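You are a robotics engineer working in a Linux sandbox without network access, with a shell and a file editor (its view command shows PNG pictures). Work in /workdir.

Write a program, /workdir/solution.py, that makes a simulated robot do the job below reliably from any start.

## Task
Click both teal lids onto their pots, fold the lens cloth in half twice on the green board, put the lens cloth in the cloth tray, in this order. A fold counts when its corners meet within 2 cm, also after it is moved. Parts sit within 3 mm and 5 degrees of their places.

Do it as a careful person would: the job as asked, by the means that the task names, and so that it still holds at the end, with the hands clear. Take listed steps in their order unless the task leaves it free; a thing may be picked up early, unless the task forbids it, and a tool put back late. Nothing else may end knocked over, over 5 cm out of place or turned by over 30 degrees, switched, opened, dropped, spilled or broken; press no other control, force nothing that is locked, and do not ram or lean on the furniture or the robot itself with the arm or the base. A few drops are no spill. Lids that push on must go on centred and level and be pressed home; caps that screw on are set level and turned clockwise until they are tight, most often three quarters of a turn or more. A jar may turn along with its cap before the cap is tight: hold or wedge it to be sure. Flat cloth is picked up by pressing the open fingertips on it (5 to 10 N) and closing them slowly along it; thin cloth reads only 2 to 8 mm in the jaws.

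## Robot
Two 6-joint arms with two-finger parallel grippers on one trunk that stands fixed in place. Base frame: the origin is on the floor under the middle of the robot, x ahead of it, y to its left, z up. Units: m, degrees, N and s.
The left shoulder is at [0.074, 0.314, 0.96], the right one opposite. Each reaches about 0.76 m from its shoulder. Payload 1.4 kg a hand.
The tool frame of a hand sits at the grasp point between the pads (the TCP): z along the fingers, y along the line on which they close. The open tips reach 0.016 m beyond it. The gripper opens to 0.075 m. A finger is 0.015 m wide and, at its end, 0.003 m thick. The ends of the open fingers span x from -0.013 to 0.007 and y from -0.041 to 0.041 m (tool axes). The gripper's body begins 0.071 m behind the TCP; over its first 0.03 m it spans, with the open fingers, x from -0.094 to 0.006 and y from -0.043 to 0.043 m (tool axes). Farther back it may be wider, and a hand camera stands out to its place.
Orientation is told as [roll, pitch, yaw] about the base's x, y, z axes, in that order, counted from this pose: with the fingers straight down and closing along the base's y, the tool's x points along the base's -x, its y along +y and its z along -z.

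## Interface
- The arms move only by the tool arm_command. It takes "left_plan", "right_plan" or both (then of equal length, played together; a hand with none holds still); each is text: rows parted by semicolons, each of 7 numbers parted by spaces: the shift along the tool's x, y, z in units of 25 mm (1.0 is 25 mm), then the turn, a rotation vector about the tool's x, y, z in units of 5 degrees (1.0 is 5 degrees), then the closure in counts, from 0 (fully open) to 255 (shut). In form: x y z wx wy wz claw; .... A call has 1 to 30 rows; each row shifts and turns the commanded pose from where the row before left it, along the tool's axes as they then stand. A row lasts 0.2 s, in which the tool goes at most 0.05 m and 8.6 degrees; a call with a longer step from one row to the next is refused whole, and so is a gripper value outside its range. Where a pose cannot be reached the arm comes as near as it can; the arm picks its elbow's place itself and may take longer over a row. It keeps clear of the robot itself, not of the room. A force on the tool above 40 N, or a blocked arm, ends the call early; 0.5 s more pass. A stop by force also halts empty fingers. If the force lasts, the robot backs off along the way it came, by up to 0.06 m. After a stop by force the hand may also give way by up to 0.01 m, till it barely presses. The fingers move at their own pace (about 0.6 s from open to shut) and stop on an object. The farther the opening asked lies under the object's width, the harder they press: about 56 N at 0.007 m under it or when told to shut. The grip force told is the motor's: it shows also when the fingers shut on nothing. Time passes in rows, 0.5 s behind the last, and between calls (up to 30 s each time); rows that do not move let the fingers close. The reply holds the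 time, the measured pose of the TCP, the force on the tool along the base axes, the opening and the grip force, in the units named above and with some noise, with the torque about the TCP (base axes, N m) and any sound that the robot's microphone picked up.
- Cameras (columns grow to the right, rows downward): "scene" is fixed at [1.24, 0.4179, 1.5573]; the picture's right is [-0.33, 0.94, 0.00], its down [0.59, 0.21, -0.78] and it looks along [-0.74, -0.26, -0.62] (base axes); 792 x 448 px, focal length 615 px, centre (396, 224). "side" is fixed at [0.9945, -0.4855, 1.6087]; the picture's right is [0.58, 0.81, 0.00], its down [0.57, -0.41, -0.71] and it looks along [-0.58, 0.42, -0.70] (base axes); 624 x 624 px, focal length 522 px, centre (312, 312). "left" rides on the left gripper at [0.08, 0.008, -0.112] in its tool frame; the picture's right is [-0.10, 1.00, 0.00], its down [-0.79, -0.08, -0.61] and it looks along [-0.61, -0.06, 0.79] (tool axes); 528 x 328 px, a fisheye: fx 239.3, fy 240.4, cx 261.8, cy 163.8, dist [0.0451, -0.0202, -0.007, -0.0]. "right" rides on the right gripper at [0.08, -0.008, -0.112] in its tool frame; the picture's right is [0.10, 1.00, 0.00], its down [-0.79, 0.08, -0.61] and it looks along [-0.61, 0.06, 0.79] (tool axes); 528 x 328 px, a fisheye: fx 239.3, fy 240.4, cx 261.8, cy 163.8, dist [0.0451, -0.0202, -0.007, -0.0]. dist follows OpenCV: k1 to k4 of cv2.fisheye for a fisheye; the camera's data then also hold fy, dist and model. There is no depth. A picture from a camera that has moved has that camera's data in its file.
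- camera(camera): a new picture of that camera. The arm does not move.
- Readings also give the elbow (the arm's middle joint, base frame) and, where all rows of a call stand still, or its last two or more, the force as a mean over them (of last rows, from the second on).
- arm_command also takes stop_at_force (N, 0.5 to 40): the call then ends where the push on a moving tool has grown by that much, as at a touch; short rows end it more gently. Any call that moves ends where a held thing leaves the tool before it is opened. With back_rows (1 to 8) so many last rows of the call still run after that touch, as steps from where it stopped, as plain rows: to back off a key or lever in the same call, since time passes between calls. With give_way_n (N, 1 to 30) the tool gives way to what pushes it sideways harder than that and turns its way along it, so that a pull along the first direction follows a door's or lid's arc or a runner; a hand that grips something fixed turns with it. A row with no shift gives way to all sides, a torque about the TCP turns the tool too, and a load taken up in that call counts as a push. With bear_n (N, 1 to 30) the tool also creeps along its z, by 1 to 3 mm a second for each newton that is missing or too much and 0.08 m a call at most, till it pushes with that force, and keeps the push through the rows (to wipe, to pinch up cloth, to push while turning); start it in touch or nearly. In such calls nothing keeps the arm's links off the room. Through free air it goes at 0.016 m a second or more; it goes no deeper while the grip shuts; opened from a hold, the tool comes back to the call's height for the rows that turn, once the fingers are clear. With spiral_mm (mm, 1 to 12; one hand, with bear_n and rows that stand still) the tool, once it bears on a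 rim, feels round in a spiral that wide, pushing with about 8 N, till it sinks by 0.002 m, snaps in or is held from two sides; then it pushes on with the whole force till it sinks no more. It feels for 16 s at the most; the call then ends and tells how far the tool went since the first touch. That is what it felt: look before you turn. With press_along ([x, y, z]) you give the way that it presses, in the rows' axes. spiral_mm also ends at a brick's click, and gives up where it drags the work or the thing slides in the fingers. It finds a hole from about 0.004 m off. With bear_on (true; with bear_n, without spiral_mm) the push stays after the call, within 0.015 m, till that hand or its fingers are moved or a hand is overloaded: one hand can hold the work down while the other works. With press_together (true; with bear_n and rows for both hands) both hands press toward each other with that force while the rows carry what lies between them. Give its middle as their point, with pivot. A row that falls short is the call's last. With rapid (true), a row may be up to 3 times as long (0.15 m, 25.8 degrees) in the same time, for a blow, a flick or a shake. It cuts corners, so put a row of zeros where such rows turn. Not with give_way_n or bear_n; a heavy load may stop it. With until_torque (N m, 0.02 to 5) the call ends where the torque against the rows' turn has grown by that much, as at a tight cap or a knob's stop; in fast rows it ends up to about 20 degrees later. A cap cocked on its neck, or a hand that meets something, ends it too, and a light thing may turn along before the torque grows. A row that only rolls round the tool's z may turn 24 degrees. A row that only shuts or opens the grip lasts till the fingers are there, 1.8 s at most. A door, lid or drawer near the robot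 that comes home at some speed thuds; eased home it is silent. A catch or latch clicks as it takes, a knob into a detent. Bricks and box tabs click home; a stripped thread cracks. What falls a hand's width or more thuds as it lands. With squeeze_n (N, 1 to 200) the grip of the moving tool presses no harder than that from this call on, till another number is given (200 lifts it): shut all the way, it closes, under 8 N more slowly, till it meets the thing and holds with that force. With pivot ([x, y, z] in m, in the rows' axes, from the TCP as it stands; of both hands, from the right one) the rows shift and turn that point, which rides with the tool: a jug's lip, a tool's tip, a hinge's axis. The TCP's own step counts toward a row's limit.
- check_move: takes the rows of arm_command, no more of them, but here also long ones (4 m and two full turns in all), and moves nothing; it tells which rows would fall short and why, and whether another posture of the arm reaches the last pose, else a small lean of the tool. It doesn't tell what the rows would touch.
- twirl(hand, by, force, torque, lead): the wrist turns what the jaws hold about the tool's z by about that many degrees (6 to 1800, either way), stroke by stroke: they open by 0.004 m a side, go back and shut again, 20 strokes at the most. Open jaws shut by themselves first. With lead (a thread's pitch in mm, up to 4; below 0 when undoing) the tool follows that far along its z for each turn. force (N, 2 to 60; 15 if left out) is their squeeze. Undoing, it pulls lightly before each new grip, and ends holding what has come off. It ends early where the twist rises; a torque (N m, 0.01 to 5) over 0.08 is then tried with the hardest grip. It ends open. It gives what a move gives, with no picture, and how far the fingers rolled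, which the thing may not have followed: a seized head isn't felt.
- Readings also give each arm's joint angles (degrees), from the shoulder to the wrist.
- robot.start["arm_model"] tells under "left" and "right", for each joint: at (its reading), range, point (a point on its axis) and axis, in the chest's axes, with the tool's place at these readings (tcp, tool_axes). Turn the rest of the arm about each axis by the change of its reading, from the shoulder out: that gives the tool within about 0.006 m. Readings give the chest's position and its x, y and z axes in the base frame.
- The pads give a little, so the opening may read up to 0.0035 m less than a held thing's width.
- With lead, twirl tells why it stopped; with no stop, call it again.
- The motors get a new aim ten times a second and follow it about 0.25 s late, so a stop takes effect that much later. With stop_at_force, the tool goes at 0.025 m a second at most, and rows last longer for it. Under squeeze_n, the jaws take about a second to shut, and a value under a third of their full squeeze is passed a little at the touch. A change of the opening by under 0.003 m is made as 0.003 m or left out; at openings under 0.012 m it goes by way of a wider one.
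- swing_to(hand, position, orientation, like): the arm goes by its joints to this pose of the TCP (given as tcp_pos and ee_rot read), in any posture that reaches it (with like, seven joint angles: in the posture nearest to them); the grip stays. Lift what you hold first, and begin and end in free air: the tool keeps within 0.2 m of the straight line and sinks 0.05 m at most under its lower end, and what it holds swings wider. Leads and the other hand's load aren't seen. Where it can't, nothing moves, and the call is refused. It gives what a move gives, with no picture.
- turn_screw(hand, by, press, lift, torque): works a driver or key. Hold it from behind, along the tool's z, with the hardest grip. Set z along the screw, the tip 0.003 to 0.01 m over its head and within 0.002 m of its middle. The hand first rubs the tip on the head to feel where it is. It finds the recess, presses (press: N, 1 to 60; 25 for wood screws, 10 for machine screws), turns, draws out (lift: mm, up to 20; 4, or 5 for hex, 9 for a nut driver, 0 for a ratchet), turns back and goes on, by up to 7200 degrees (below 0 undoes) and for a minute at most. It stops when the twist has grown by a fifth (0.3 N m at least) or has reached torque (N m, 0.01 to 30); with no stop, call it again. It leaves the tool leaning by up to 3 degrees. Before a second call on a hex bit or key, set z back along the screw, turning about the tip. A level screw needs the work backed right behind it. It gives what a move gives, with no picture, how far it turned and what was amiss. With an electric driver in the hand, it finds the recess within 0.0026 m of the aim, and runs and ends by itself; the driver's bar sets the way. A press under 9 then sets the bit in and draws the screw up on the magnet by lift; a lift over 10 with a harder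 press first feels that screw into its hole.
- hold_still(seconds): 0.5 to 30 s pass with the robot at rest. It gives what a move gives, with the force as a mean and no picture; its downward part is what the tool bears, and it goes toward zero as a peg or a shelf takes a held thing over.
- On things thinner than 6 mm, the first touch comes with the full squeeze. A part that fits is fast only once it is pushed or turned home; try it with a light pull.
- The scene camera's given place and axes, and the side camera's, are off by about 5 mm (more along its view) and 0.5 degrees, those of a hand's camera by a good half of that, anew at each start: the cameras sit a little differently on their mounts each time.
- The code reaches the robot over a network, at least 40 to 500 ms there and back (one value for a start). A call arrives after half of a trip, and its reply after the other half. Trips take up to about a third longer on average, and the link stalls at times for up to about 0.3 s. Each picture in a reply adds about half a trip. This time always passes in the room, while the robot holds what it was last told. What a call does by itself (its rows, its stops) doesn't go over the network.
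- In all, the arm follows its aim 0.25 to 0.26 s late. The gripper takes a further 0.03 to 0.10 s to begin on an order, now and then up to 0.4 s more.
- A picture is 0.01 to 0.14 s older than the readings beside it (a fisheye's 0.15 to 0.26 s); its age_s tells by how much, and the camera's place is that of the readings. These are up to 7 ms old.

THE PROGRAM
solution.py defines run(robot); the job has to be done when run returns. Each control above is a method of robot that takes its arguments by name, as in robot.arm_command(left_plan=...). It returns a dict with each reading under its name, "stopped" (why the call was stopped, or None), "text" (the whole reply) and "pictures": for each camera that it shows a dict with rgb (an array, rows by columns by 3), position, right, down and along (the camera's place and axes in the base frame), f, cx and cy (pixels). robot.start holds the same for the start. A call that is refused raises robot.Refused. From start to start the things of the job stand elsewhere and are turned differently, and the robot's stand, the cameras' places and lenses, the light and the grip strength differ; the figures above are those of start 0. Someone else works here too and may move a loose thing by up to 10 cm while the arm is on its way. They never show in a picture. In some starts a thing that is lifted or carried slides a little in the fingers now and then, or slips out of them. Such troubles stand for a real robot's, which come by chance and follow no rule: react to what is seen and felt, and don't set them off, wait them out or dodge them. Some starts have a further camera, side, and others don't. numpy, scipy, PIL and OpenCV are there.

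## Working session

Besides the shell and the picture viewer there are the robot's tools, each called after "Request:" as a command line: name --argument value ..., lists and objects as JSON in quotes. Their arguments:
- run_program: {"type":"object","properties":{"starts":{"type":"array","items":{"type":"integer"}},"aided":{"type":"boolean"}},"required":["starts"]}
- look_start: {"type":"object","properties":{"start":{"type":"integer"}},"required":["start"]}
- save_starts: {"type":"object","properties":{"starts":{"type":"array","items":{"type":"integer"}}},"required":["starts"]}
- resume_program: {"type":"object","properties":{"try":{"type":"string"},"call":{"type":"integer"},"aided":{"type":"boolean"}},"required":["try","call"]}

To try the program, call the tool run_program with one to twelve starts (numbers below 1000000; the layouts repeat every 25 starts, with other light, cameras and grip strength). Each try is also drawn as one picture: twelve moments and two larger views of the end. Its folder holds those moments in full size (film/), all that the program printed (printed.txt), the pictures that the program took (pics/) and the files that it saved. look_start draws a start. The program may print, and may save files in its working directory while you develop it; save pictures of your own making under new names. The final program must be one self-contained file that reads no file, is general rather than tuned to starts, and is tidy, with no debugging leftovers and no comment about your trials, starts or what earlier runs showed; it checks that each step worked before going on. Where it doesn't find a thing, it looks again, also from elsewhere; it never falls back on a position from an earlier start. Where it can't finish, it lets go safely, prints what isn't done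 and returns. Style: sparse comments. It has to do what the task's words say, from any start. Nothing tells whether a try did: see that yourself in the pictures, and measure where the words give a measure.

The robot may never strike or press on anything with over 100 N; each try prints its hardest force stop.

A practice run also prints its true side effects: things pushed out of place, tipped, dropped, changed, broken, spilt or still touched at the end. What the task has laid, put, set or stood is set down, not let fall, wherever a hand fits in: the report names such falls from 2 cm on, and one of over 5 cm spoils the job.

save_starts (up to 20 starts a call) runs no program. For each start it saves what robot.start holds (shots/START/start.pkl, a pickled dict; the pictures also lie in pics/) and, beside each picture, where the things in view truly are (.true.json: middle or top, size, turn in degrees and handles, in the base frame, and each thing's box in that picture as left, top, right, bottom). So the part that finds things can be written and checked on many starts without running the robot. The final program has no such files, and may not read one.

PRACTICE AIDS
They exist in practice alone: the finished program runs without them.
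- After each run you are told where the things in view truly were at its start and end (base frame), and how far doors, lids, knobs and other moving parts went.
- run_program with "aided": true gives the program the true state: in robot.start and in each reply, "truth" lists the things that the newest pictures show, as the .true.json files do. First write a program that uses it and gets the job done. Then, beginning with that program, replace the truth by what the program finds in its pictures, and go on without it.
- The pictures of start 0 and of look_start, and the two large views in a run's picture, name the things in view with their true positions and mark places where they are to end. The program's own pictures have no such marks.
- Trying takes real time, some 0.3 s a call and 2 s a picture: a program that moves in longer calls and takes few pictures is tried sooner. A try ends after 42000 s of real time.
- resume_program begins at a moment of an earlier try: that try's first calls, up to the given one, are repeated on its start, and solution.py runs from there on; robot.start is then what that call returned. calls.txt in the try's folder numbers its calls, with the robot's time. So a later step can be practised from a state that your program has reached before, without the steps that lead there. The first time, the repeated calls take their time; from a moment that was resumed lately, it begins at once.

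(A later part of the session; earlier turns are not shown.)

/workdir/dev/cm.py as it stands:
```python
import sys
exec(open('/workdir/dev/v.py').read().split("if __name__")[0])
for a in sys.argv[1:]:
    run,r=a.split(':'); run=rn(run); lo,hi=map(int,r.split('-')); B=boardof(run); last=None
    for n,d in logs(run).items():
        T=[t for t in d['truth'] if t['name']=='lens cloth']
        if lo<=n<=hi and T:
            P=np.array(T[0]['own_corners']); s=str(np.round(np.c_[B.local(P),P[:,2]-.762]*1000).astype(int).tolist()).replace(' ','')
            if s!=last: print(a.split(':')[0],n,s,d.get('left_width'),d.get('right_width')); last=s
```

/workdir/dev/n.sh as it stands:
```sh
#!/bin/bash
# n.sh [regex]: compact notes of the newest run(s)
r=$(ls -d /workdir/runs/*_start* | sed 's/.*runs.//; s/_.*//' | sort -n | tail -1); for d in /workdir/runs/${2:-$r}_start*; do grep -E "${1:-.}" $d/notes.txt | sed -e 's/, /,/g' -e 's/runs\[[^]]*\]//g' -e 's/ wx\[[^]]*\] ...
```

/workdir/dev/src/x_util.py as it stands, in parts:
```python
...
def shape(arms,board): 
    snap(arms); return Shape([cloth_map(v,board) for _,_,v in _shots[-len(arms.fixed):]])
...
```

```bash
cd /workdir/dev; C=180 ./n.sh . 171 | tail -n +4; echo; C=180 ./n.sh . 172 | tail -n +4
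```

```text
[19] pinch l yaw -96 tilt 35.0 off [2,-1,4] [1,0,4] w 0.002
[19] pinch r yaw -96 tilt -0.0 off [-1,0,4] [1,-1,4] w 0.002
[25] slant {'left': (40,22)}
[28] hung span 265 260 [[-198,157],[-183,158],[120,195],[107,219]] open 0.11 top 188 l:w0.002 r:w0.0023
[31] STOP out of reach in row 5 (row 5: the arm would meet the other arm; short by 0.004 m and 0.0 d [0.0447,0.0449]
[32] STOP out of reach in row 1 (row 1: the arm would meet the other arm; short by 0.029 m and 1.0 d [0.0447,0.0449]
[39] half box[313,158] at[-26,72] yaw9 rag7 STAG [[-11,-4],[6,-20]] miss[-1,-18]  open 0.5 top 16
[42] edge 1 true [[-169,-12],[-157,-8],[149,-28],[143,-8]]
[50] pinch l yaw -84 tilt 32.5 off [0,-1,5] [0,-1,4] w 0.002
[50] pinch r yaw 96 tilt 35.0 off [0,1,4] [2,2,4] w 0.0017
[54] arch [-24,-20,-13,-7,-4,-1,2,8,11,11,13,14] [[-169,121,1],[-177,117,2],[113,151,1],[71,173,1]]
[65] pinch l yaw -84 tilt 32.5 off [-1,0,3] [5,-1,3] w 0.0023
[69] arch [-29,-25,-18,-11,-8,-6,-4,-3,-3,-2,-2,-1] [[-145,146,1],[-157,132,3],[89,165,1],[27,180,1]]
[72] hung span 136 134 [[-160,203],[-169,191],[-168,192],[-144,214]] open 0.09 top 204 r:w0.0017 l:w0.0023
[74] laid tip [27,183] GAP 84 rel[[-11,5],[-26,-4],[-20,-4],[57,3]] open 0.24 top 52 r:w0.0017 l:w0.0023
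[84] quarter box[172,159] at[-28,117] yaw-9 rag8 jut [28,3] GAP 83 rel[[-10,5],[-26,-3],[-21,-5],[56,3]] open 0.28 top 21
[98] faces z 5 [0,1,-1] w 0.0032
[104] hang GAP 253 rel[[7,-14,63],[-6,-12,55],[-2,-24,61],[2,50,-180]] open 0.14 top 256 l:w0.0032
[109] laid GAP 136 rel[[-3,28],[-12,38],[-14,24],[29,-91]] open 0.23 top 30 l:w0.0032
[116] tray box[161,140] at[-77,558] yaw-11 rag10 jut [462,432] GAP 142 rel[[-5,41],[-12,38],[-13,18],[29,-97]] open 0.24 top 29
[0] CRASH <run_path>.Trouble: the folds are uneven | raise Trouble("the folds are uneven") | File "solution.py",line 1661,in packet | self.packet(tray.centre,tray.floor + 0.006,tra
```

```bash
cd /workdir/dev; python3 cm.py 172_7:12-30; python3 v.py raw 2 600 172_7:42,83 > /dev/null; cp s1.png s2.png; W=.45 python3 v.py crop 3 400 172_7:28,35,74; python3 - <<'EOF'
import cv2,numpy as np
a=cv2.imread('/workdir/dev/s1.png');b=cv2.imread('/workdir/dev/s2.png')
w=max(a.shape[1],b.shape[1]);p=lambda x:np.pad(x,((0,0),(0,w-x.shape[1]),(0,0)))
cv2.imwrite('/workdir/dev/s1.png',np.vstack([p(a),p(b)]))
EOF
```

```text
172_7 12 [[94,141,1],[-146,144,7],[-164,-146,10],[76,-170,3]] None None
172_7 17 [[84,145,1],[-128,145,14],[-153,-152,7],[66,-170,3]] 0.0061 0.002
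172_7 18 [[81,147,1],[-128,145,14],[-153,-153,7],[66,-169,3]] 0.002 0.002
172_7 19 [[78,148,1],[-126,144,11],[-153,-153,7],[64,-167,3]] 0.002 0.002
172_7 20 [[-94,149,50],[-87,140,43],[-54,-157,56],[-25,-153,57]] 0.002 0.002
172_7 21 [[-99,150,51],[-93,140,43],[-72,-157,59],[-52,-157,57]] None None
172_7 22 [[-101,150,51],[-93,140,44],[-82,-157,61],[-56,-156,57]] None None
172_7 23 [[-99,149,51],[-92,139,43],[-75,-157,59],[-49,-155,57]] None None
172_7 24 [[-93,150,50],[-85,141,43],[-61,-157,58],[-36,-154,57]] None None
172_7 25 [[-94,150,50],[-87,141,43],[-61,-157,58],[-39,-155,57]] None None
172_7 26 [[-202,153,55],[-189,154,48],[112,201,71],[99,224,69]] 0.002 0.0023
172_7 27 [[-205,155,34],[-191,156,26],[112,194,50],[99,217,45]] 0.002 0.0023
172_7 28 [[-206,156,33],[-191,156,26],[112,193,50],[99,217,45]] None None
172_7 29 [[-202,123,-9],[-192,122,-2],[111,145,0],[105,169,1]] 0.002 0.002
172_7 30 [[-202,125,-7],[-192,122,-3],[111,145,0],[106,167,1]] 0.0177 0.018
```

View /workdir/dev/s1.png

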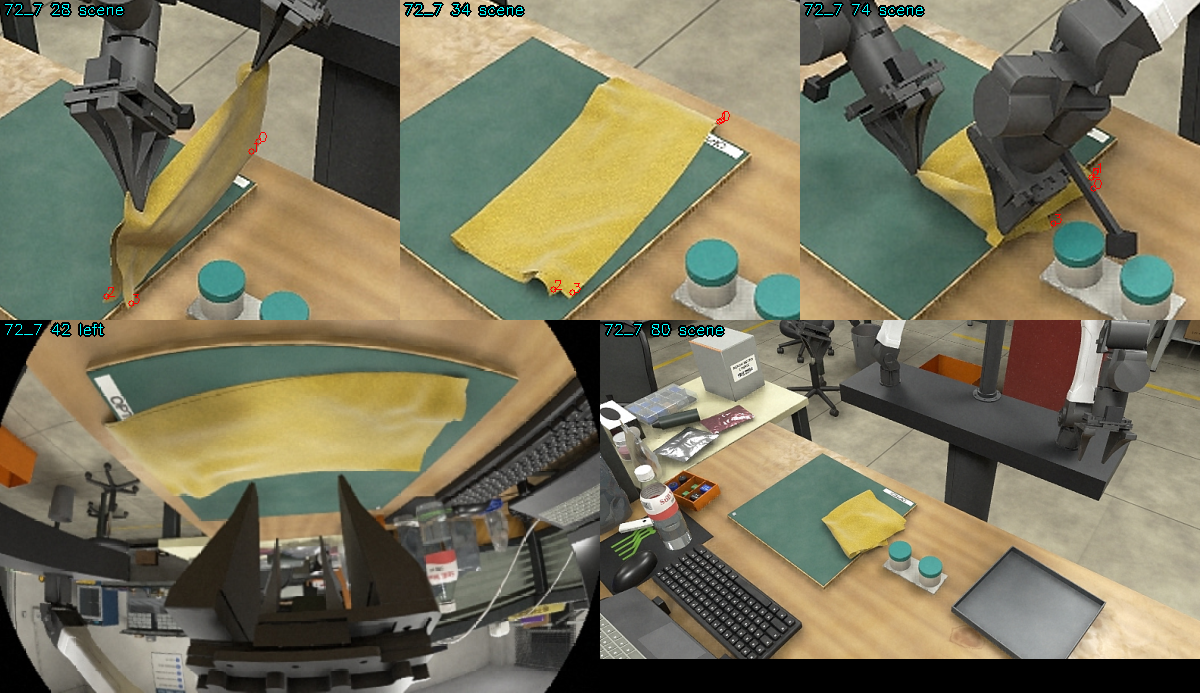

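```bash
cd /workdir/dev; wc -l src/*.py; cat src/f_cloth.py
```

```text
   329 src/a_geo.py
   292 src/b_robot.py
    81 src/base0.py
   378 src/c_lids.py
   346 src/c_old3.py
   364 src/c_old4.py
    28 src/cam0.py
    95 src/d_old2.py
   121 src/d_old4.py
   126 src/d_see.py
   106 src/dbg.py
    60 src/dbg_old2.py
    10 src/e_a.py
     7 src/e_b.py
    10 src/e_c.py
    17 src/e_cal.py
     9 src/e_cal2.py
    15 src/e_d.py
     5 src/e_d2.py
     5 src/e_l.py
    19 src/e_l2.py
     3 src/e_p.py
   104 src/e_p0.py
   171 src/e_q.py
   220 src/e_q_old.py
     7 src/e_s.py
     8 src/e_t.py
   577 src/f_cloth.py
   181 src/f_old.py
   481 src/f_old10.py
   514 src/f_old11.py
   515 src/f_old12.py
   230 src/f_old2.py
   401 src/f_old3.py
   451 src/f_old4.py
   441 src/f_old5.py
   446 src/f_old6.py
   473 src/f_old7.py
   442 src/f_old8.py
   447 src/f_old9.py
   125 src/g_j.py
    19 src/g_k.py
   388 src/g_s.py
    17 src/g_t1.py
    44 src/g_u.py
    21 src/g_var.py
    33 src/h_run.py
    47 src/x_util.py
  9229 total


# ---------------------------------------------------------------- handling the cloth

RIGHT_PLACES = [(0.45, -0.35), (0.5, -0.1), (0.42, -0.55), (0.62, -0.35)]


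def leaning(hand, p, yaw, tilt=0.0, roll=0.0):
    """Pose with the fingertips at p and about these angles, leaning outward no more than reach asks."""
    out = heading(hand, p)
    R = rot_z(np.clip(wrap(yaw - out), -100, 100)) @ rot_x(-roll) @ aim(0, tilt)
    poses = [with_tip_at(p, rot_z(out) @ rot_y(-lean) @ R) for lean in np.r_[0:100:2.5, 0:-40:-2.5]]
    return max(poses, key=lambda pose: min(leeway(hand, *pose), 4))


def touching(p, R):
    """Pose in which the lowest edge of the fingers' ends lies at p."""
    return p - R @ (TIP + vec(np.clip(-R[2, 0] * 0.07, -0.01, 0.01), 0, 0)), R


def rolled(p, yaw, roll, tilt):
    """Pose of the left hand with the fingers leaning right of that yaw by roll, or by more if reach asks."""
    poses = [with_tip_at(p, rot_z(yaw) @ rot_x(-lean) @ aim(0, tilt)) for lean in np.arange(roll, 61, 2.5)]
    return max(poses, key=lambda pose: min(leeway("left", *pose), 3))


def least_tilt(hand, xy, yaw, least=0.0, sense=1):
    for tilt in sense * np.arange(least, 41, 2.5):
        if all(leeway(hand, *touching(at(xy, z), aim(yaw, tilt))) > 1 for z in (TABLE_Z, BOARD_Z + 0.03)):
            return tilt
    return np.inf


class Handling:
    """Pinches, carries and lays the cloth. A hand's pull is the bearing along which the cloth leaves it."""

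    ROLL, TILT = 40, 36

    def __init__(self, arms, board, pots=()):
        self.arms, self.board, self.pots = arms, board, pots
        self.attempt, self.chance = 0, np.random.default_rng(0)
        self.held = {}  # For each hand that holds, its yaw less its pull.
        self.slants = {}  # For a hand that has to keep out of the other's way, its tilt and roll.
        self.shape = self.view = None

    def see(self, hand=None, near=None, level=None):
        """The outline in the scene camera's picture, and in one that a free hand takes from above."""
        arms = self.arms
        maps = [cloth_map(arms.look("scene"), self.board, level)]
        if hand:
            arms.reach({hand: overhead(arms, hand, at(Shape(maps).middle if near is None else near, BOARD_Z), 0.35)})
            self.view = arms.look(hand)
            maps.append(cloth_map(self.view, self.board, level))
        self.shape = Shape(maps)
        return self.shape

    def locate(self):
        for hand, places in (("right", RIGHT_PLACES), ("left", LEFT_PLACES)):
            for view in views(self.arms, hand, places):
                with suppress(Trouble):
                    return Shape([cloth_map(view, self.board)]).middle
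            self.arms.park(hand)
        raise Trouble("the cloth could not be found")

    def see_again(self, hand):
        return Shape([cloth_map(self.arms.look(hand), self.board)], self.shape)

    def spot(self, x, y, height):
        return at(self.board.place((x, y)), BOARD_Z + height)

    def holds(self, hand):
        return self.arms.width(hand) > 0.0005

    def check(self, stopped=None):
        if stopped or not all(self.holds(hand) for hand in self.held):
            raise Trouble(stopped or "the cloth is not in the fingers")

    def toe(self, hand):
        p, R = self.arms.pose(hand)
        return p + R @ (TIP + vec(0.01, 0, 0))

    def shut(self, hands, force):
        """Press the open fingertips on the cloth and close them slowly."""
        arms = self.arms
        for rows in (5, 1, 1):
            arms.press({hand: -force * UP for hand in hands}, pace=2)
            if not arms.grip({hand: 0.0 for hand in hands}, rows, squeeze_n=200):
                break
            arms.opening.update({hand: arms.width(hand) for hand in hands})
        arms.relax(*hands)

    def footing(self, shape, xy, yaw, width, margin):
        """The nearest place where both open fingertips come down on cloth and on one level."""
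        steps = np.mgrid[-8:9, -8:9].reshape(2, -1).T * 0.004
        for step in steps[np.argsort(norm(steps))]:
            toes = xy + step + np.outer((-1, 1), toward(yaw + 90)) * (width / 2 - 0.003)
            beyond = self.board.beyond(toes)
            if shape.depth(toes).min() > margin and (beyond.max() < -0.005 or beyond.min() > 0.008):
                return xy + step
        raise Trouble("the cloth is not where it was")

    def level_grip(self, hand, xy, ridges, turn=0.0):
        """Place, yaw and tilt for level jaws that pinch up a ridge along one of these bearings and can then turn."""
        out = heading(hand, xy)
        yaws = np.add.outer(ridges, np.arange(-180, 180, 7.5))
        costs = (2 * np.abs(wrap(yaws - np.c_[ridges], 180)) + np.maximum(np.abs(wrap(yaws + turn - out)) - 90, 0)
                 + np.abs(wrap(yaws - out)) / 20 + 5 * np.c_[:len(ridges)])
        grips = ((xy, wrap(yaw), least_tilt(hand, xy, yaw)) for yaw in yaws.ravel()[np.argsort(costs.ravel())])
        for grip in islice((grip for grip in grips if grip[2] < 45), 12):
            if self.arms.fits({hand: [touching(at(xy, BOARD_Z), aim(*grip[1:]))]}):
                return grip
        return None

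    def hover(self, grips, width):
        self.check(self.arms.reach({hand: (*leaning(hand, at(xy, BOARD_Z + 0.08), yaw, tilt), width)
                                    for hand, (xy, yaw, tilt) in grips.items()}))

    def above(self, grips, rise):
        return {hand: touching(at(xy, self.board.height(xy) + rise), aim(yaw, tilt))
                for hand, (xy, yaw, tilt) in grips.items()}

    def rise_to(self, grips, rise, **options):
        return self.arms.move({hand: [pose] for hand, pose in self.above(grips, rise).items()}, **options)

    def nip(self, grips, force):
        """Come down on the cloth, pinch up a ridge and lift it a little."""
        self.check(self.rise_to(grips, 0.018, step=0.03, rest=1))
        self.arms.settle(self.above(grips, 0.015), 0.0015, 2)
        self.rise_to(grips, 0.003, step=0.008)
        before = {h: mm(self.arms.pose(h)[0] - self.above(grips, 0)[h][0]) for h in grips}  # DEBUG
        self.shut(grips, force)
        offs = {h: mm(self.arms.pose(h)[0] - self.above(grips, 0)[h][0]) for h in grips}  # DEBUG
        self.rise_to(grips, 0.025, step=0.012, rest=1)
        for h in grips: log(self, 'pinch', h[0], 'yaw', round(grips[h][1]), 'tilt', grips[h][2], 'off', before[h], offs[h], 'w', self.arms.width(h))  # DEBUG

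    def sighted(self, hand, grip, mark, width, margin=0.002):
        """The grip, put right by where the hovering hand sees the corner that it goes by."""
        shape, (xy, yaw, tilt) = self.see_again(hand), grip
        shift = min((tip.place - mark for tip in shape.tips()), key=norm, default=np.ones(2))
        return self.footing(shape, xy + shift * (norm(shift) < 0.03), yaw, width, margin), yaw, tilt

    def pinch(self, hand, grip, mark, pull, width=0.04):
        """A light press takes the top layer alone; each further try presses harder, and a little farther in."""
        if not grip:
            raise Trouble("the cloth is out of reach")
        xy, yaw, tilt = grip
        for force, margin, nudge, thickest in ((3.5, 0.002, 0, 0.005), (6, 0.005, 0.005, 0.005),
                                               (8.5, 0.009, -0.005, 0.02), (10.5, 0.013, 0, 0.02)):
            self.hover({hand: grip}, width)
            self.nip({hand: self.sighted(hand, (xy + nudge * toward(yaw + 90), yaw, tilt), mark, width, margin)}, force)
            # A thick bunch holds worse than a plain ridge.
            if 0.0009 < self.arms.width(hand) < thickest:
                self.held[hand] = yaw - pull
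                return
            self.arms.grip({hand: width}, 2)
        raise Trouble("the cloth would not be pinched up")

    def take_ridge(self, grips, line, width):
        """Pinch up one ridge, which runs from the right hand to the left along that bearing."""
        for force in (7, 9, 11):
            free = {hand: grip for hand, grip in grips.items() if hand not in self.held}
            self.nip(free, force)
            self.held.update({hand: grips[hand][1] - line - 180 * (hand == "left") for hand in free if self.holds(hand)})
            if len(self.held) == 2:
                self.slants = {hand: (grip[2], 0) for hand, grip in grips.items()}
                return
            self.arms.grip({hand: width for hand in free if hand not in self.held}, 2)
        raise Trouble("the cloth would not be pinched up")

    def pull(self, hand):
        return bearing(self.arms.aimed(hand)[1][:, 1]) - 90 - self.held[hand]

    def pose(self, hand, p, pull):
        return leaning(hand, p, pull + self.held[hand], *self.slants.get(hand, ()))

    def let_go(self, *hands, back=(0, 0), width=0.03):
        """Open, draw the fingers back and up out of the cloth, and park."""
        arms = self.arms
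        arms.grip({hand: width for hand in hands}, 3)
        arms.move({hand: [(*self.pose(hand, arms.tip(hand) + at(back, rise), self.pull(hand)), opening)
                          for rise, opening in ((0.015, width), (0.04, 0.045), (0.08, 0.045))]
                   for hand in hands}, step=0.025)
        for hand in hands:
            del self.held[hand]
            self.slants.pop(hand, None)
        arms.park(*hands)

    def drape(self, hand, turn=0.0):
        """Hang the cloth from one hand and draw it out to the right over the board."""
        arms, depth, length = self.arms, -0.06, 0.43
        first = np.clip(0.14 - 0.5 * self.board.centre[1], 0.14, 0.23)
        last = first - length - 0.05 if hand == "right" else -0.12
        here, yaw = arms.tip(hand), self.pull(hand) + self.held[hand]
        start = self.spot(depth, first, length + 0.06)
        arms.go(hand, *(leaning(hand, at(here + (start - here) * t, max(z, here[2])), yaw)
                        for t, z in ((0, 0.88), (0.15, 1.05), (0.4, start[2]))), step=0.03)
        yaw = np.clip(wrap(self.board.yaw + 90 + self.held[hand] + turn), -45, 70 if hand == "right" else 20)
        arms.swing({hand: leaning(hand, start, yaw)}, rest=3)
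        path = [self.spot(depth, first + y * (last - first), 0.02 + z * length)
                for y, z in ((0, 1), (0.15, 0.88), (0.4, 0.7), (0.6, 0.48), (0.8, 0.25), (1, 0))]
        return arms.go(hand, *(leaning(hand, p, yaw) for p in path), step=0.03, rest=1)

    def set_down(self):
        """Lay whatever is still held on the board, and clear the hands."""
        arms = self.arms
        self.held = {hand: self.held.get(hand, 0.0) for hand in HANDS if arms.opening[hand] == 0 and self.holds(hand)}
        for hand in HANDS:
            if hand not in self.held:
                p, R = arms.aimed(hand)
                arms.go(hand, (p, R, 0.03), (at(p, max(p[2], 0.87)), R, 0.06))
                self.slants.pop(hand, None)
                arms.park(hand)
        for hand in self.held:
            tip = arms.tip(hand)
            if len(self.held) == 1 and (tip[2] > BOARD_Z + 0.05 or self.board.local(tip)[1] > BOARD_HALF[1] + 0.01):
                self.drape(hand)
        if self.held:
            arms.move({hand: [self.pose(hand, at(arms.tip(hand), BOARD_Z + 0.015), self.pull(hand))]
                       for hand in self.held}, step=0.02)
            self.let_go(*self.held)

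    def poses(self, path, span):
        """path holds the places midway between the hands, and the bearings from the right one to the left."""
        return {hand: [self.pose(hand, p + sense * at(toward(line), 0) * span / 2, line + 90 + 90 * sense) for p, line in path]
                for hand, sense in zip(HANDS, (1, -1))}

    def carry_both(self, path, span, rest=0):
        self.check(self.arms.move(self.poses(path, span), step=0.03, rest=rest))

    def lift(self, length, span, depth, aside):
        middle, way, yaw = self.middle(), bearing(self.arms.tip("left") - self.arms.tip("right")), self.board.yaw + 90
        self.carry_both([(middle + 0.25 * length * UP, way), (middle + 0.75 * length * UP, way + 0.3 * wrap(yaw - way)),
                         (self.spot(depth, aside, length + 0.04), yaw)], span)

    def stretch(self):
        """Draw the hands apart till the taut cloth holds them back; that opens folds that its weight does not."""
        arms, first, asked = self.arms, self.span(), 0.0
        apart = at(toward(self.board.yaw + 90), 0) / 2
        spans = [mm(first)]  # DEBUG
        while first + asked - self.span() < 0.02 and self.span() < 0.385:
            self.check(arms.shift({"left": 0.016 * apart, "right": -0.016 * apart}))
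            asked += 0.016
            spans.append(mm(self.span()))  # DEBUG
        back = first + asked - self.span() - 0.004
        log(self, 'stretch', spans)  # DEBUG
        span = self.span()
        self.check(arms.shift({"left": -back * apart, "right": back * apart}))
        return span

    @staticmethod
    def trailing(start, end, line, length):
        return [(at(start + (end - start) * t, BOARD_Z + 0.01 + (1 - t) * (length + 0.02)), line) for t in np.linspace(0, 1, 5)]

    def lay(self, start, end, line, length, span):
        """Trail the hanging cloth onto the board, while the hands go down from over start to end."""
        path = self.trailing(start, end, line, length)
        self.carry_both(path[:1], span, rest=3)
        note(self, 'hung', 'span', mm(span), mm(self.span()))  # DEBUG
        self.carry_both(path[1:], span, rest=1)

    def middle(self):
        return (self.arms.tip("left") + self.arms.tip("right")) / 2

    def span(self):
        return norm(self.arms.tip("left") - self.arms.tip("right"))

    def take_faces(self, x, width):
        """Bring one finger under what juts over the board's left edge, and close the other on top of it."""
        arms, hand = self.arms, "left"

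        def pose(out, z, opening=width):
            p = at(self.board.place((x, BOARD_HALF[1] + out)), TABLE_Z + z)
            R = rolled(p, self.board.yaw, self.ROLL, self.TILT)[1]
            return (*touching(p - R[:, 1] * opening / 2, R), opening)
< truncated lines 325-382 >
...    pull, other = self.pull_at(hand, tip), OTHER[hand]
        self.pinch(hand, grip or self.corner_grip(hand, tip), tip.place, pull)
        if other in self.held:
            self.held[other] += self.pull(other) - (pull + 180)

    def trail(self):
        """Draw the cloth out from the right hand, and take the corner that trails with the left."""
        arms = self.arms
        for turn, least in ((0, 62), (-45, 40), (-90, 40)):
            self.check(self.drape("right", turn))
            tip = self.see("left", self.board.place((-0.06, 0.04))).farthest(self.board.yaw + 90)
            note(self, 'trail', tipinfo(self, tip, 'right'))  # DEBUG
            place = tip.place + 0.033 * tip.inward
            if tip.angle > least and norm(place - arms.tip("right")[:2]) > 0.22 and self.board.local(place)[0] > -0.145:
                grip = self.corner_grip("left", tip)
                if grip:
                    return self.pinch_corner("left", tip, grip)
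            arms.park("left")
        raise Trouble("no corner came out")

    def next_corner(self, hand):
        """Take a corner that hung low, and so lies far, while the other hand keeps its hold."""
        sense, other = 1 if hand == "left" else -1, self.arms.tip(OTHER[hand])[:2]
        way = toward(self.board.yaw + 25 * sense)
        for tip in sorted(self.shape.tips(), key=lambda tip: abs(tip.angle - 90) / 1000 - tip.place @ way):
            gap = tip.place + 0.033 * tip.inward - other
            if norm(gap) > 0.19 and sense * gap[1] > 0.02 and self.board.local(tip.place)[0] > -0.12:
                grip = self.corner_grip(hand, tip)
                if grip:
                    note(self, 'triangle', hand, tipinfo(self, tip, OTHER[hand]))  # DEBUG
                    return self.pinch_corner(hand, tip, grip)
        raise Trouble("no further corner is in reach")

    def first_tip(self, hand, near):
        """The corner known to lie free, else a square one near the robot; a new try may begin elsewhere."""
        def cost(tip):
            place = tip.place + 0.033 * tip.inward
            return (norm(tip.place) + max(abs(tip.angle - 90) - 15, 0) / 100 + self.chance.uniform(0, 0.2) * bool(self.attempt)
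                    + 10 * max(-0.16 - self.board.local(place)[0], 0) * bool(self.attempt)
                    + 10 * max(norm(place - BASE[hand][:2]) - 0.58, 0) + sum(norm(place - pot) < 0.08 for pot in self.pots))

        shape, way, self.free_corner = self.see(hand, near), self.free_corner, None
        return shape.farthest(self.board.yaw + way) if way else min(shape.tips() + [shape.farthest(180)], key=cost)

    def far_corners(self):
        corners = [self.shape.farthest(self.board.yaw + sense * 45) for sense in (1, -1)]
        square = all(abs(tip.angle - 90) < 20 for tip in corners) and self.shape.area > 0.78 * SIDE ** 2
        note(self, 'flat', 'area', round(self.shape.area / SIDE ** 2, 2), 'across', mm(norm(corners[0].place - corners[1].place)), *[tipinfo(self, t) for t in corners])  # DEBUG
        return corners if square and abs(norm(corners[0].place - corners[1].place) - SIDE) < 0.016 else None

    def spread(self, near):
        """Each hanging brings out a further corner, till the hands hold two that are neighbours."""
        if self.board.local(near)[1] > 0.15:
            self.arms.park("right")
            self.pinch_corner("left", self.first_tip("left", near))
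            self.check(self.drape("left"))
            self.let_go("left")
            near, self.free_corner = self.locate(), -90
        self.arms.park("left")
        tip = self.first_tip("right", near)
        note(self, 'first', tipinfo(self, tip))  # DEBUG
        self.pinch_corner("right", tip)
        self.trail()
        aside = np.clip(-0.09 - self.board.centre[1], -0.07, -0.01)
        hops = ["right", "left", "left", "right", "right", "left"]
        while hops:
            hand = hops.pop(0)
            self.lift(0.28, self.span(), 0, aside)
            span = self.stretch()
            if span > 0.33:
                self.lay(*self.board.place([(0.15, aside), (-0.16, aside)]), self.board.yaw + 90, 0.21, span)
            else:
                flat = Board(self.board.place((-0.05, 0)), self.flat_yaw())
                self.lay(*flat.place([(0.22, 0), (-0.125, 0)]), flat.yaw + 90, 0.29, span)
            self.let_go(hand)
            self.see(hand, self.board.place((0.02, 0.07 if hand == "left" else -0.07)))
            if self.far_corners():
                self.arms.park(hand)
                return self.let_go(OTHER[hand])
            if hops:
                self.next_corner(hand)
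        raise Trouble("the cloth did not spread flat")

    # ------------------------------------------------------------ folding

    def fold(self):
        strip = self.strip_place()
        self.halve(strip)
        self.quarter(strip)

    def edge_grip(self, strip, xy):
        """The left hand's grip on the strip's open edge; its camera then stands low, and has to miss the pots."""
        clear = all(norm(xy + 0.135 * toward(strip.yaw + 90) - pot) > 0.06 for pot in self.pots)
        tilt = least_tilt("left", xy, strip.yaw - 90, 32.5 if clear else 25)
        return (xy, strip.yaw - 90, tilt) if tilt < (38 if clear else 28) else None

    def strip_place(self):
        """Where the doubled cloth can lie with both of its long sides in reach."""
        board = self.board
        x, y = max(0.47 - board.centre[0], -0.011), np.clip(-0.05 - board.centre[1], -0.075, 0.09)
        strips = [Board(board.place((x - 0.035 * t, y)), board.yaw + 20 * t) for t in np.arange(0, 1.01, 0.1)]
        return next((strip for strip in strips if all(
            self.edge_grip(strip, strip.place((0.005, SIDE / 4 + slip))) for slip in (-0.014, 0.005))), strips[-1])

    def side_grips(self, left, right):
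        """Grips just within these middles of the cloth's sides, from which both hands can turn a quarter turn left."""
        yaw, inward = bearing(right - left), 0.022 * unit(right - left)
        grips = {hand: (xy, yaw, least_tilt(hand, xy, yaw, sense=sense))
                 for hand, xy, sense in (("left", left + inward, 1), ("right", right - inward, -1))}
        return grips if all(abs(grip[2]) < 45 for grip in grips.values()) else None

    def flat_yaw(self):
        """The yaw at which to lay the cloth out, so that the middles of its sides are in reach."""
        yaws = self.board.yaw + np.arange(0, 16, 2)
        return next((yaw for yaw in yaws if self.side_grips(*Board(self.board.place((-0.05, 0)), yaw - 7).place(
            [(0, SIDE / 2 - 0.01), (0, 0.01 - SIDE / 2)]))), yaws[-1])

    def halve(self, strip):
        """Hang the flat cloth from the middles of its sides and lay it down doubled, its open edges to the left."""
        shape, corners, middles = self.see("right"), self.far_corners(), []
        self.arms.park("right")
        log(self, 'spreadbox', boxinfo(self, Box(shape.rim, self.board.yaw)))  # DEBUG
        if not corners:
            raise Trouble("the cloth did not spread flat")
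        for tip, sense in zip(corners, (1, -1)):
            rim = [shape.along(tip.index, sense * length) for length in np.arange(0.1, 0.3, TOP.cell)]
            along = unit(min(rim, key=lambda p: abs(norm(p - tip.place) - SIDE / 2)) - tip.place)
            middles.append(tip.place + along * SIDE / 2)
        grips, way = self.side_grips(*middles), bearing(middles[0] - middles[1])
        if not grips:
            raise Trouble("the cloth's sides are out of reach")
        self.hover(grips, 0.045)
        grips = {hand: self.sighted(hand, grips[hand], tip.place, 0.045) for hand, tip in zip(HANDS, corners)}
        log(self, 'sides', sideinfo(self, grips))  # DEBUG
        self.take_ridge(grips, way, 0.045)
        span, middle, turn = self.span() + 0.008, self.middle() + 0.18 * UP, wrap(strip.yaw + 180 - way)
        self.carry_both([(middle - 0.14 * UP, way), (middle, way + 0.1 * turn)], span)
        start = strip.place((0, min(0.15, BOARD_HALF[1] + 0.015 - self.board.local(strip.centre)[1])))
        end, self.slants = strip.place((0, 0.01 - SIDE / 4)), {}
        for self.slants["left"] in ((25, 0), (40, 0), (25, 10), (40, 10), (40, 22), (25, 22)):
            if self.arms.fits(self.poses(self.trailing(start, end, way + turn, 0.14), span)):
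                break
        log(self, 'slant', self.slants)  # DEBUG
        self.carry_both([(middle + (at(start, BOARD_Z + 0.19) - middle) * t, way + turn * t)
                         for t in (0.3, 0.55, 0.8, 1)], span)
        self.lay(start, end, way + turn, 0.14, span)
        self.let_go(*HANDS, back=0.04 * toward(strip.yaw - 90), width=0.018)

    def both_layers_up(self):
        """Whether the left hand sees nothing but the board through the arch under its fingers."""
        view, toe = self.arms.look("left"), self.toe("left")
        pixels = view.pixel([at(toe, z) for z in np.linspace(BOARD_Z + 0.004, toe[2] - 0.017, 12)])
        red, green = (view.sample(view.smooth(2)[..., k], pixels) for k in (0, 1))
        log(self, 'arch', np.round(red - 1.1 * green).astype(int).tolist(), corners_now(self))  # DEBUG
        return np.sum(red > 1.1 * green + 3) < 2

    def take_strip(self, box):
        """Beside the crease the upper layer will do; on the open side a pinch on the very edge takes the lower one too."""
        arms, width = self.arms, 0.045
        crease = box.place((0, 0.012 - box.half[1]))
        grips = {"left": self.edge_grip(box, box.place((0, box.half[1]))),
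                 "right": (crease, box.yaw + 90, least_tilt("right", crease, box.yaw + 90, 35))}
        if not grips["left"] or grips["right"][2] > 40:
            raise Trouble("the doubled cloth is out of reach")
        self.hover(grips, width)
        rim = box.local(self.see_again("left").rim)
        side = np.median(rim[(np.abs(rim[:, 0]) < 0.03) & (rim[:, 1] > 0), 1])
        edge = Board(box.place((0, side)), box.yaw)
        log(self, 'edge', mm(side - box.half[1]), 'true', mm(edge.local(np.array(cloth_truth(arms.robot)['own_corners']))) if cloth_truth(arms.robot) else '')  # DEBUG
        for inset in (0.003, 0.002, 0.004):
            grips["left"] = edge.place((0, -inset)), *grips["left"][1:]
            self.take_ridge(grips, box.yaw + 90, width)
            self.check(self.rise_to(grips, 0.06, step=0.02))
            if self.both_layers_up():
                return
            # The upper layer is put back a little farther in, which bares the lower one.
            self.rise_to({**grips, "left": (edge.place((0, -inset - 0.008)), *grips["left"][1:])}, 0.012, step=0.02)
            arms.grip({"left": width}, 3)
            del self.held["left"]
            self.rise_to({"left": grips["left"]}, 0.05)
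        raise Trouble("the lower layer would not be pinched up")

    def quarter(self, strip):
        """Hang the strip from its middle and lay it down with its open edges jutting over the board's left edge."""
        board = self.board
        box = Box(self.see("right", level=PILE_Z).rim, strip.yaw)
        self.arms.park("right")
        note(self, 'half', boxinfo(self, box), stripinfo(self, box, strip))  # DEBUG
        if np.abs(2 * box.half - (SIDE, SIDE / 2)).max() > 0.018 or box.ragged > 0.012:
            raise Trouble("the first fold is uneven")
        self.take_strip(box)
        span = self.span() + 0.006
        x, y = max(0.375 - board.centre[0], -0.13) + SIDE / 2, BOARD_HALF[1] + self.OVERHANG - 0.008 - span / 2
        self.carry_both([(at(self.middle(), BOARD_Z + 0.19), box.yaw + 90)], span)
        self.slants = {"left": (25, 0), "right": (40, 0)}
        self.lay(board.place((x - 0.2, y)), board.place((x, y)), board.yaw + 90, 0.14, span)
        note(self, 'laid', 'tip', mm(board.local(self.arms.tip('left'))))  # DEBUG
        self.let_go(*HANDS, back=0.03 * toward(board.yaw), width=0.018)

    def packet(self, near, level, yaw):
        """The folded cloth's outline, if it is a neat square."""
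        box = Box(self.see("left", near, level).rim, yaw)
        note(self, 'quarter' if level == PILE_Z else 'tray', boxinfo(self, box), 'jut', mm(self.board.local(box.place(box.half * [(-1, 1), (1, 1)]))[:, 1] - BOARD_HALF[1]))  # DEBUG
        if np.abs(2 * box.half - SIDE / 2).max() > 0.02 or box.ragged > 0.01:
            raise Trouble("the folds are uneven")
        return box

    # ------------------------------------------------------------ putting away

    def peeling(self, corner, opposite, yaw):
        """Poses that take the folded cloth by its loose corner from lying flat to hanging over the opposite one."""
        hand, length = "left", norm((corner - opposite)[:2]) - 0.005
        flat = rolled(corner, yaw, self.ROLL, self.TILT)
        poses = []
        for part, rise, upright in ((0, 0, 0), (0.12, 0.2, 0.2), (0.32, 0.45, 0.5), (0.57, 0.7, 0.75),
                                    (0.82, 0.91, 0.95), (1, 1.05, 1), (1, 1.35, 1)):
            p = corner + at((opposite - corner) * part, rise * length)
            poses.append(with_tip_at(p, between(flat, leaning(hand, p, yaw + 45), upright)[1]))
        return poses

    def put_away(self):
        """Hung by the corner where the four corners meet, the folds cannot open."""
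        arms, hand, board = self.arms, "left", self.board
        tray = search(arms, hand, LEFT_PLACES[::-1], find_tray, "the cloth tray")
        box = self.packet(None, PILE_Z, board.yaw)
        again('board')  # DEBUG
        self.take_faces(board.local(box.place(box.half * (-1, 1)))[0] + 0.02, 0.045)
        up = self.peeling(arms.tip(hand), at(box.place(box.half * (1, -1)), BOARD_Z), board.yaw)
        self.check(arms.go(hand, *up[1:], step=0.02, rest=1))
        note(self, 'hang', cams=('scene', hand))  # DEBUG
        down = max((self.peeling(at(place.place((-0.062, 0.066)), tray.floor + 0.015), at(place.place((0.085, -0.085)), 0), place.yaw)
                    for place in (tray, Board(tray.centre, tray.yaw + 90))),
                   key=lambda poses: min(0, *(leeway(hand, *pose) for pose in poses)))
        self.check(arms.go(hand, down[-1], step=0.03, rest=4))
        self.check(arms.go(hand, *down[-2::-1], step=0.02, rest=1))
        note(self, 'laid', cams=('scene', hand))  # DEBUG
        arms.grip({hand: 0.022}, 3)
        del self.held[hand]
        p, R = arms.aimed(hand)
        clear = leaning(hand, p - 0.03 * R[:, 2] + 0.1 * UP, bearing(R[:, 1]) - 90)
        arms.go(hand, (p - 0.03 * R[:, 2], R), (*between((p - 0.03 * R[:, 2], R), clear, 0.4), 0.05), (*clear, FULL_WIDTH), step=0.012)
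        self.packet(tray.centre, tray.floor + 0.006, tray.yaw)
        log(self, 'in tray', mm(tray.local(self.shape.middle)), 'out', mm(tray.beyond(self.shape.rim).max()))  # DEBUG
        arms.park(hand)
        if tray.beyond(self.shape.rim).max() > 0.005:
            raise Trouble("the cloth is not wholly in the tray")
```

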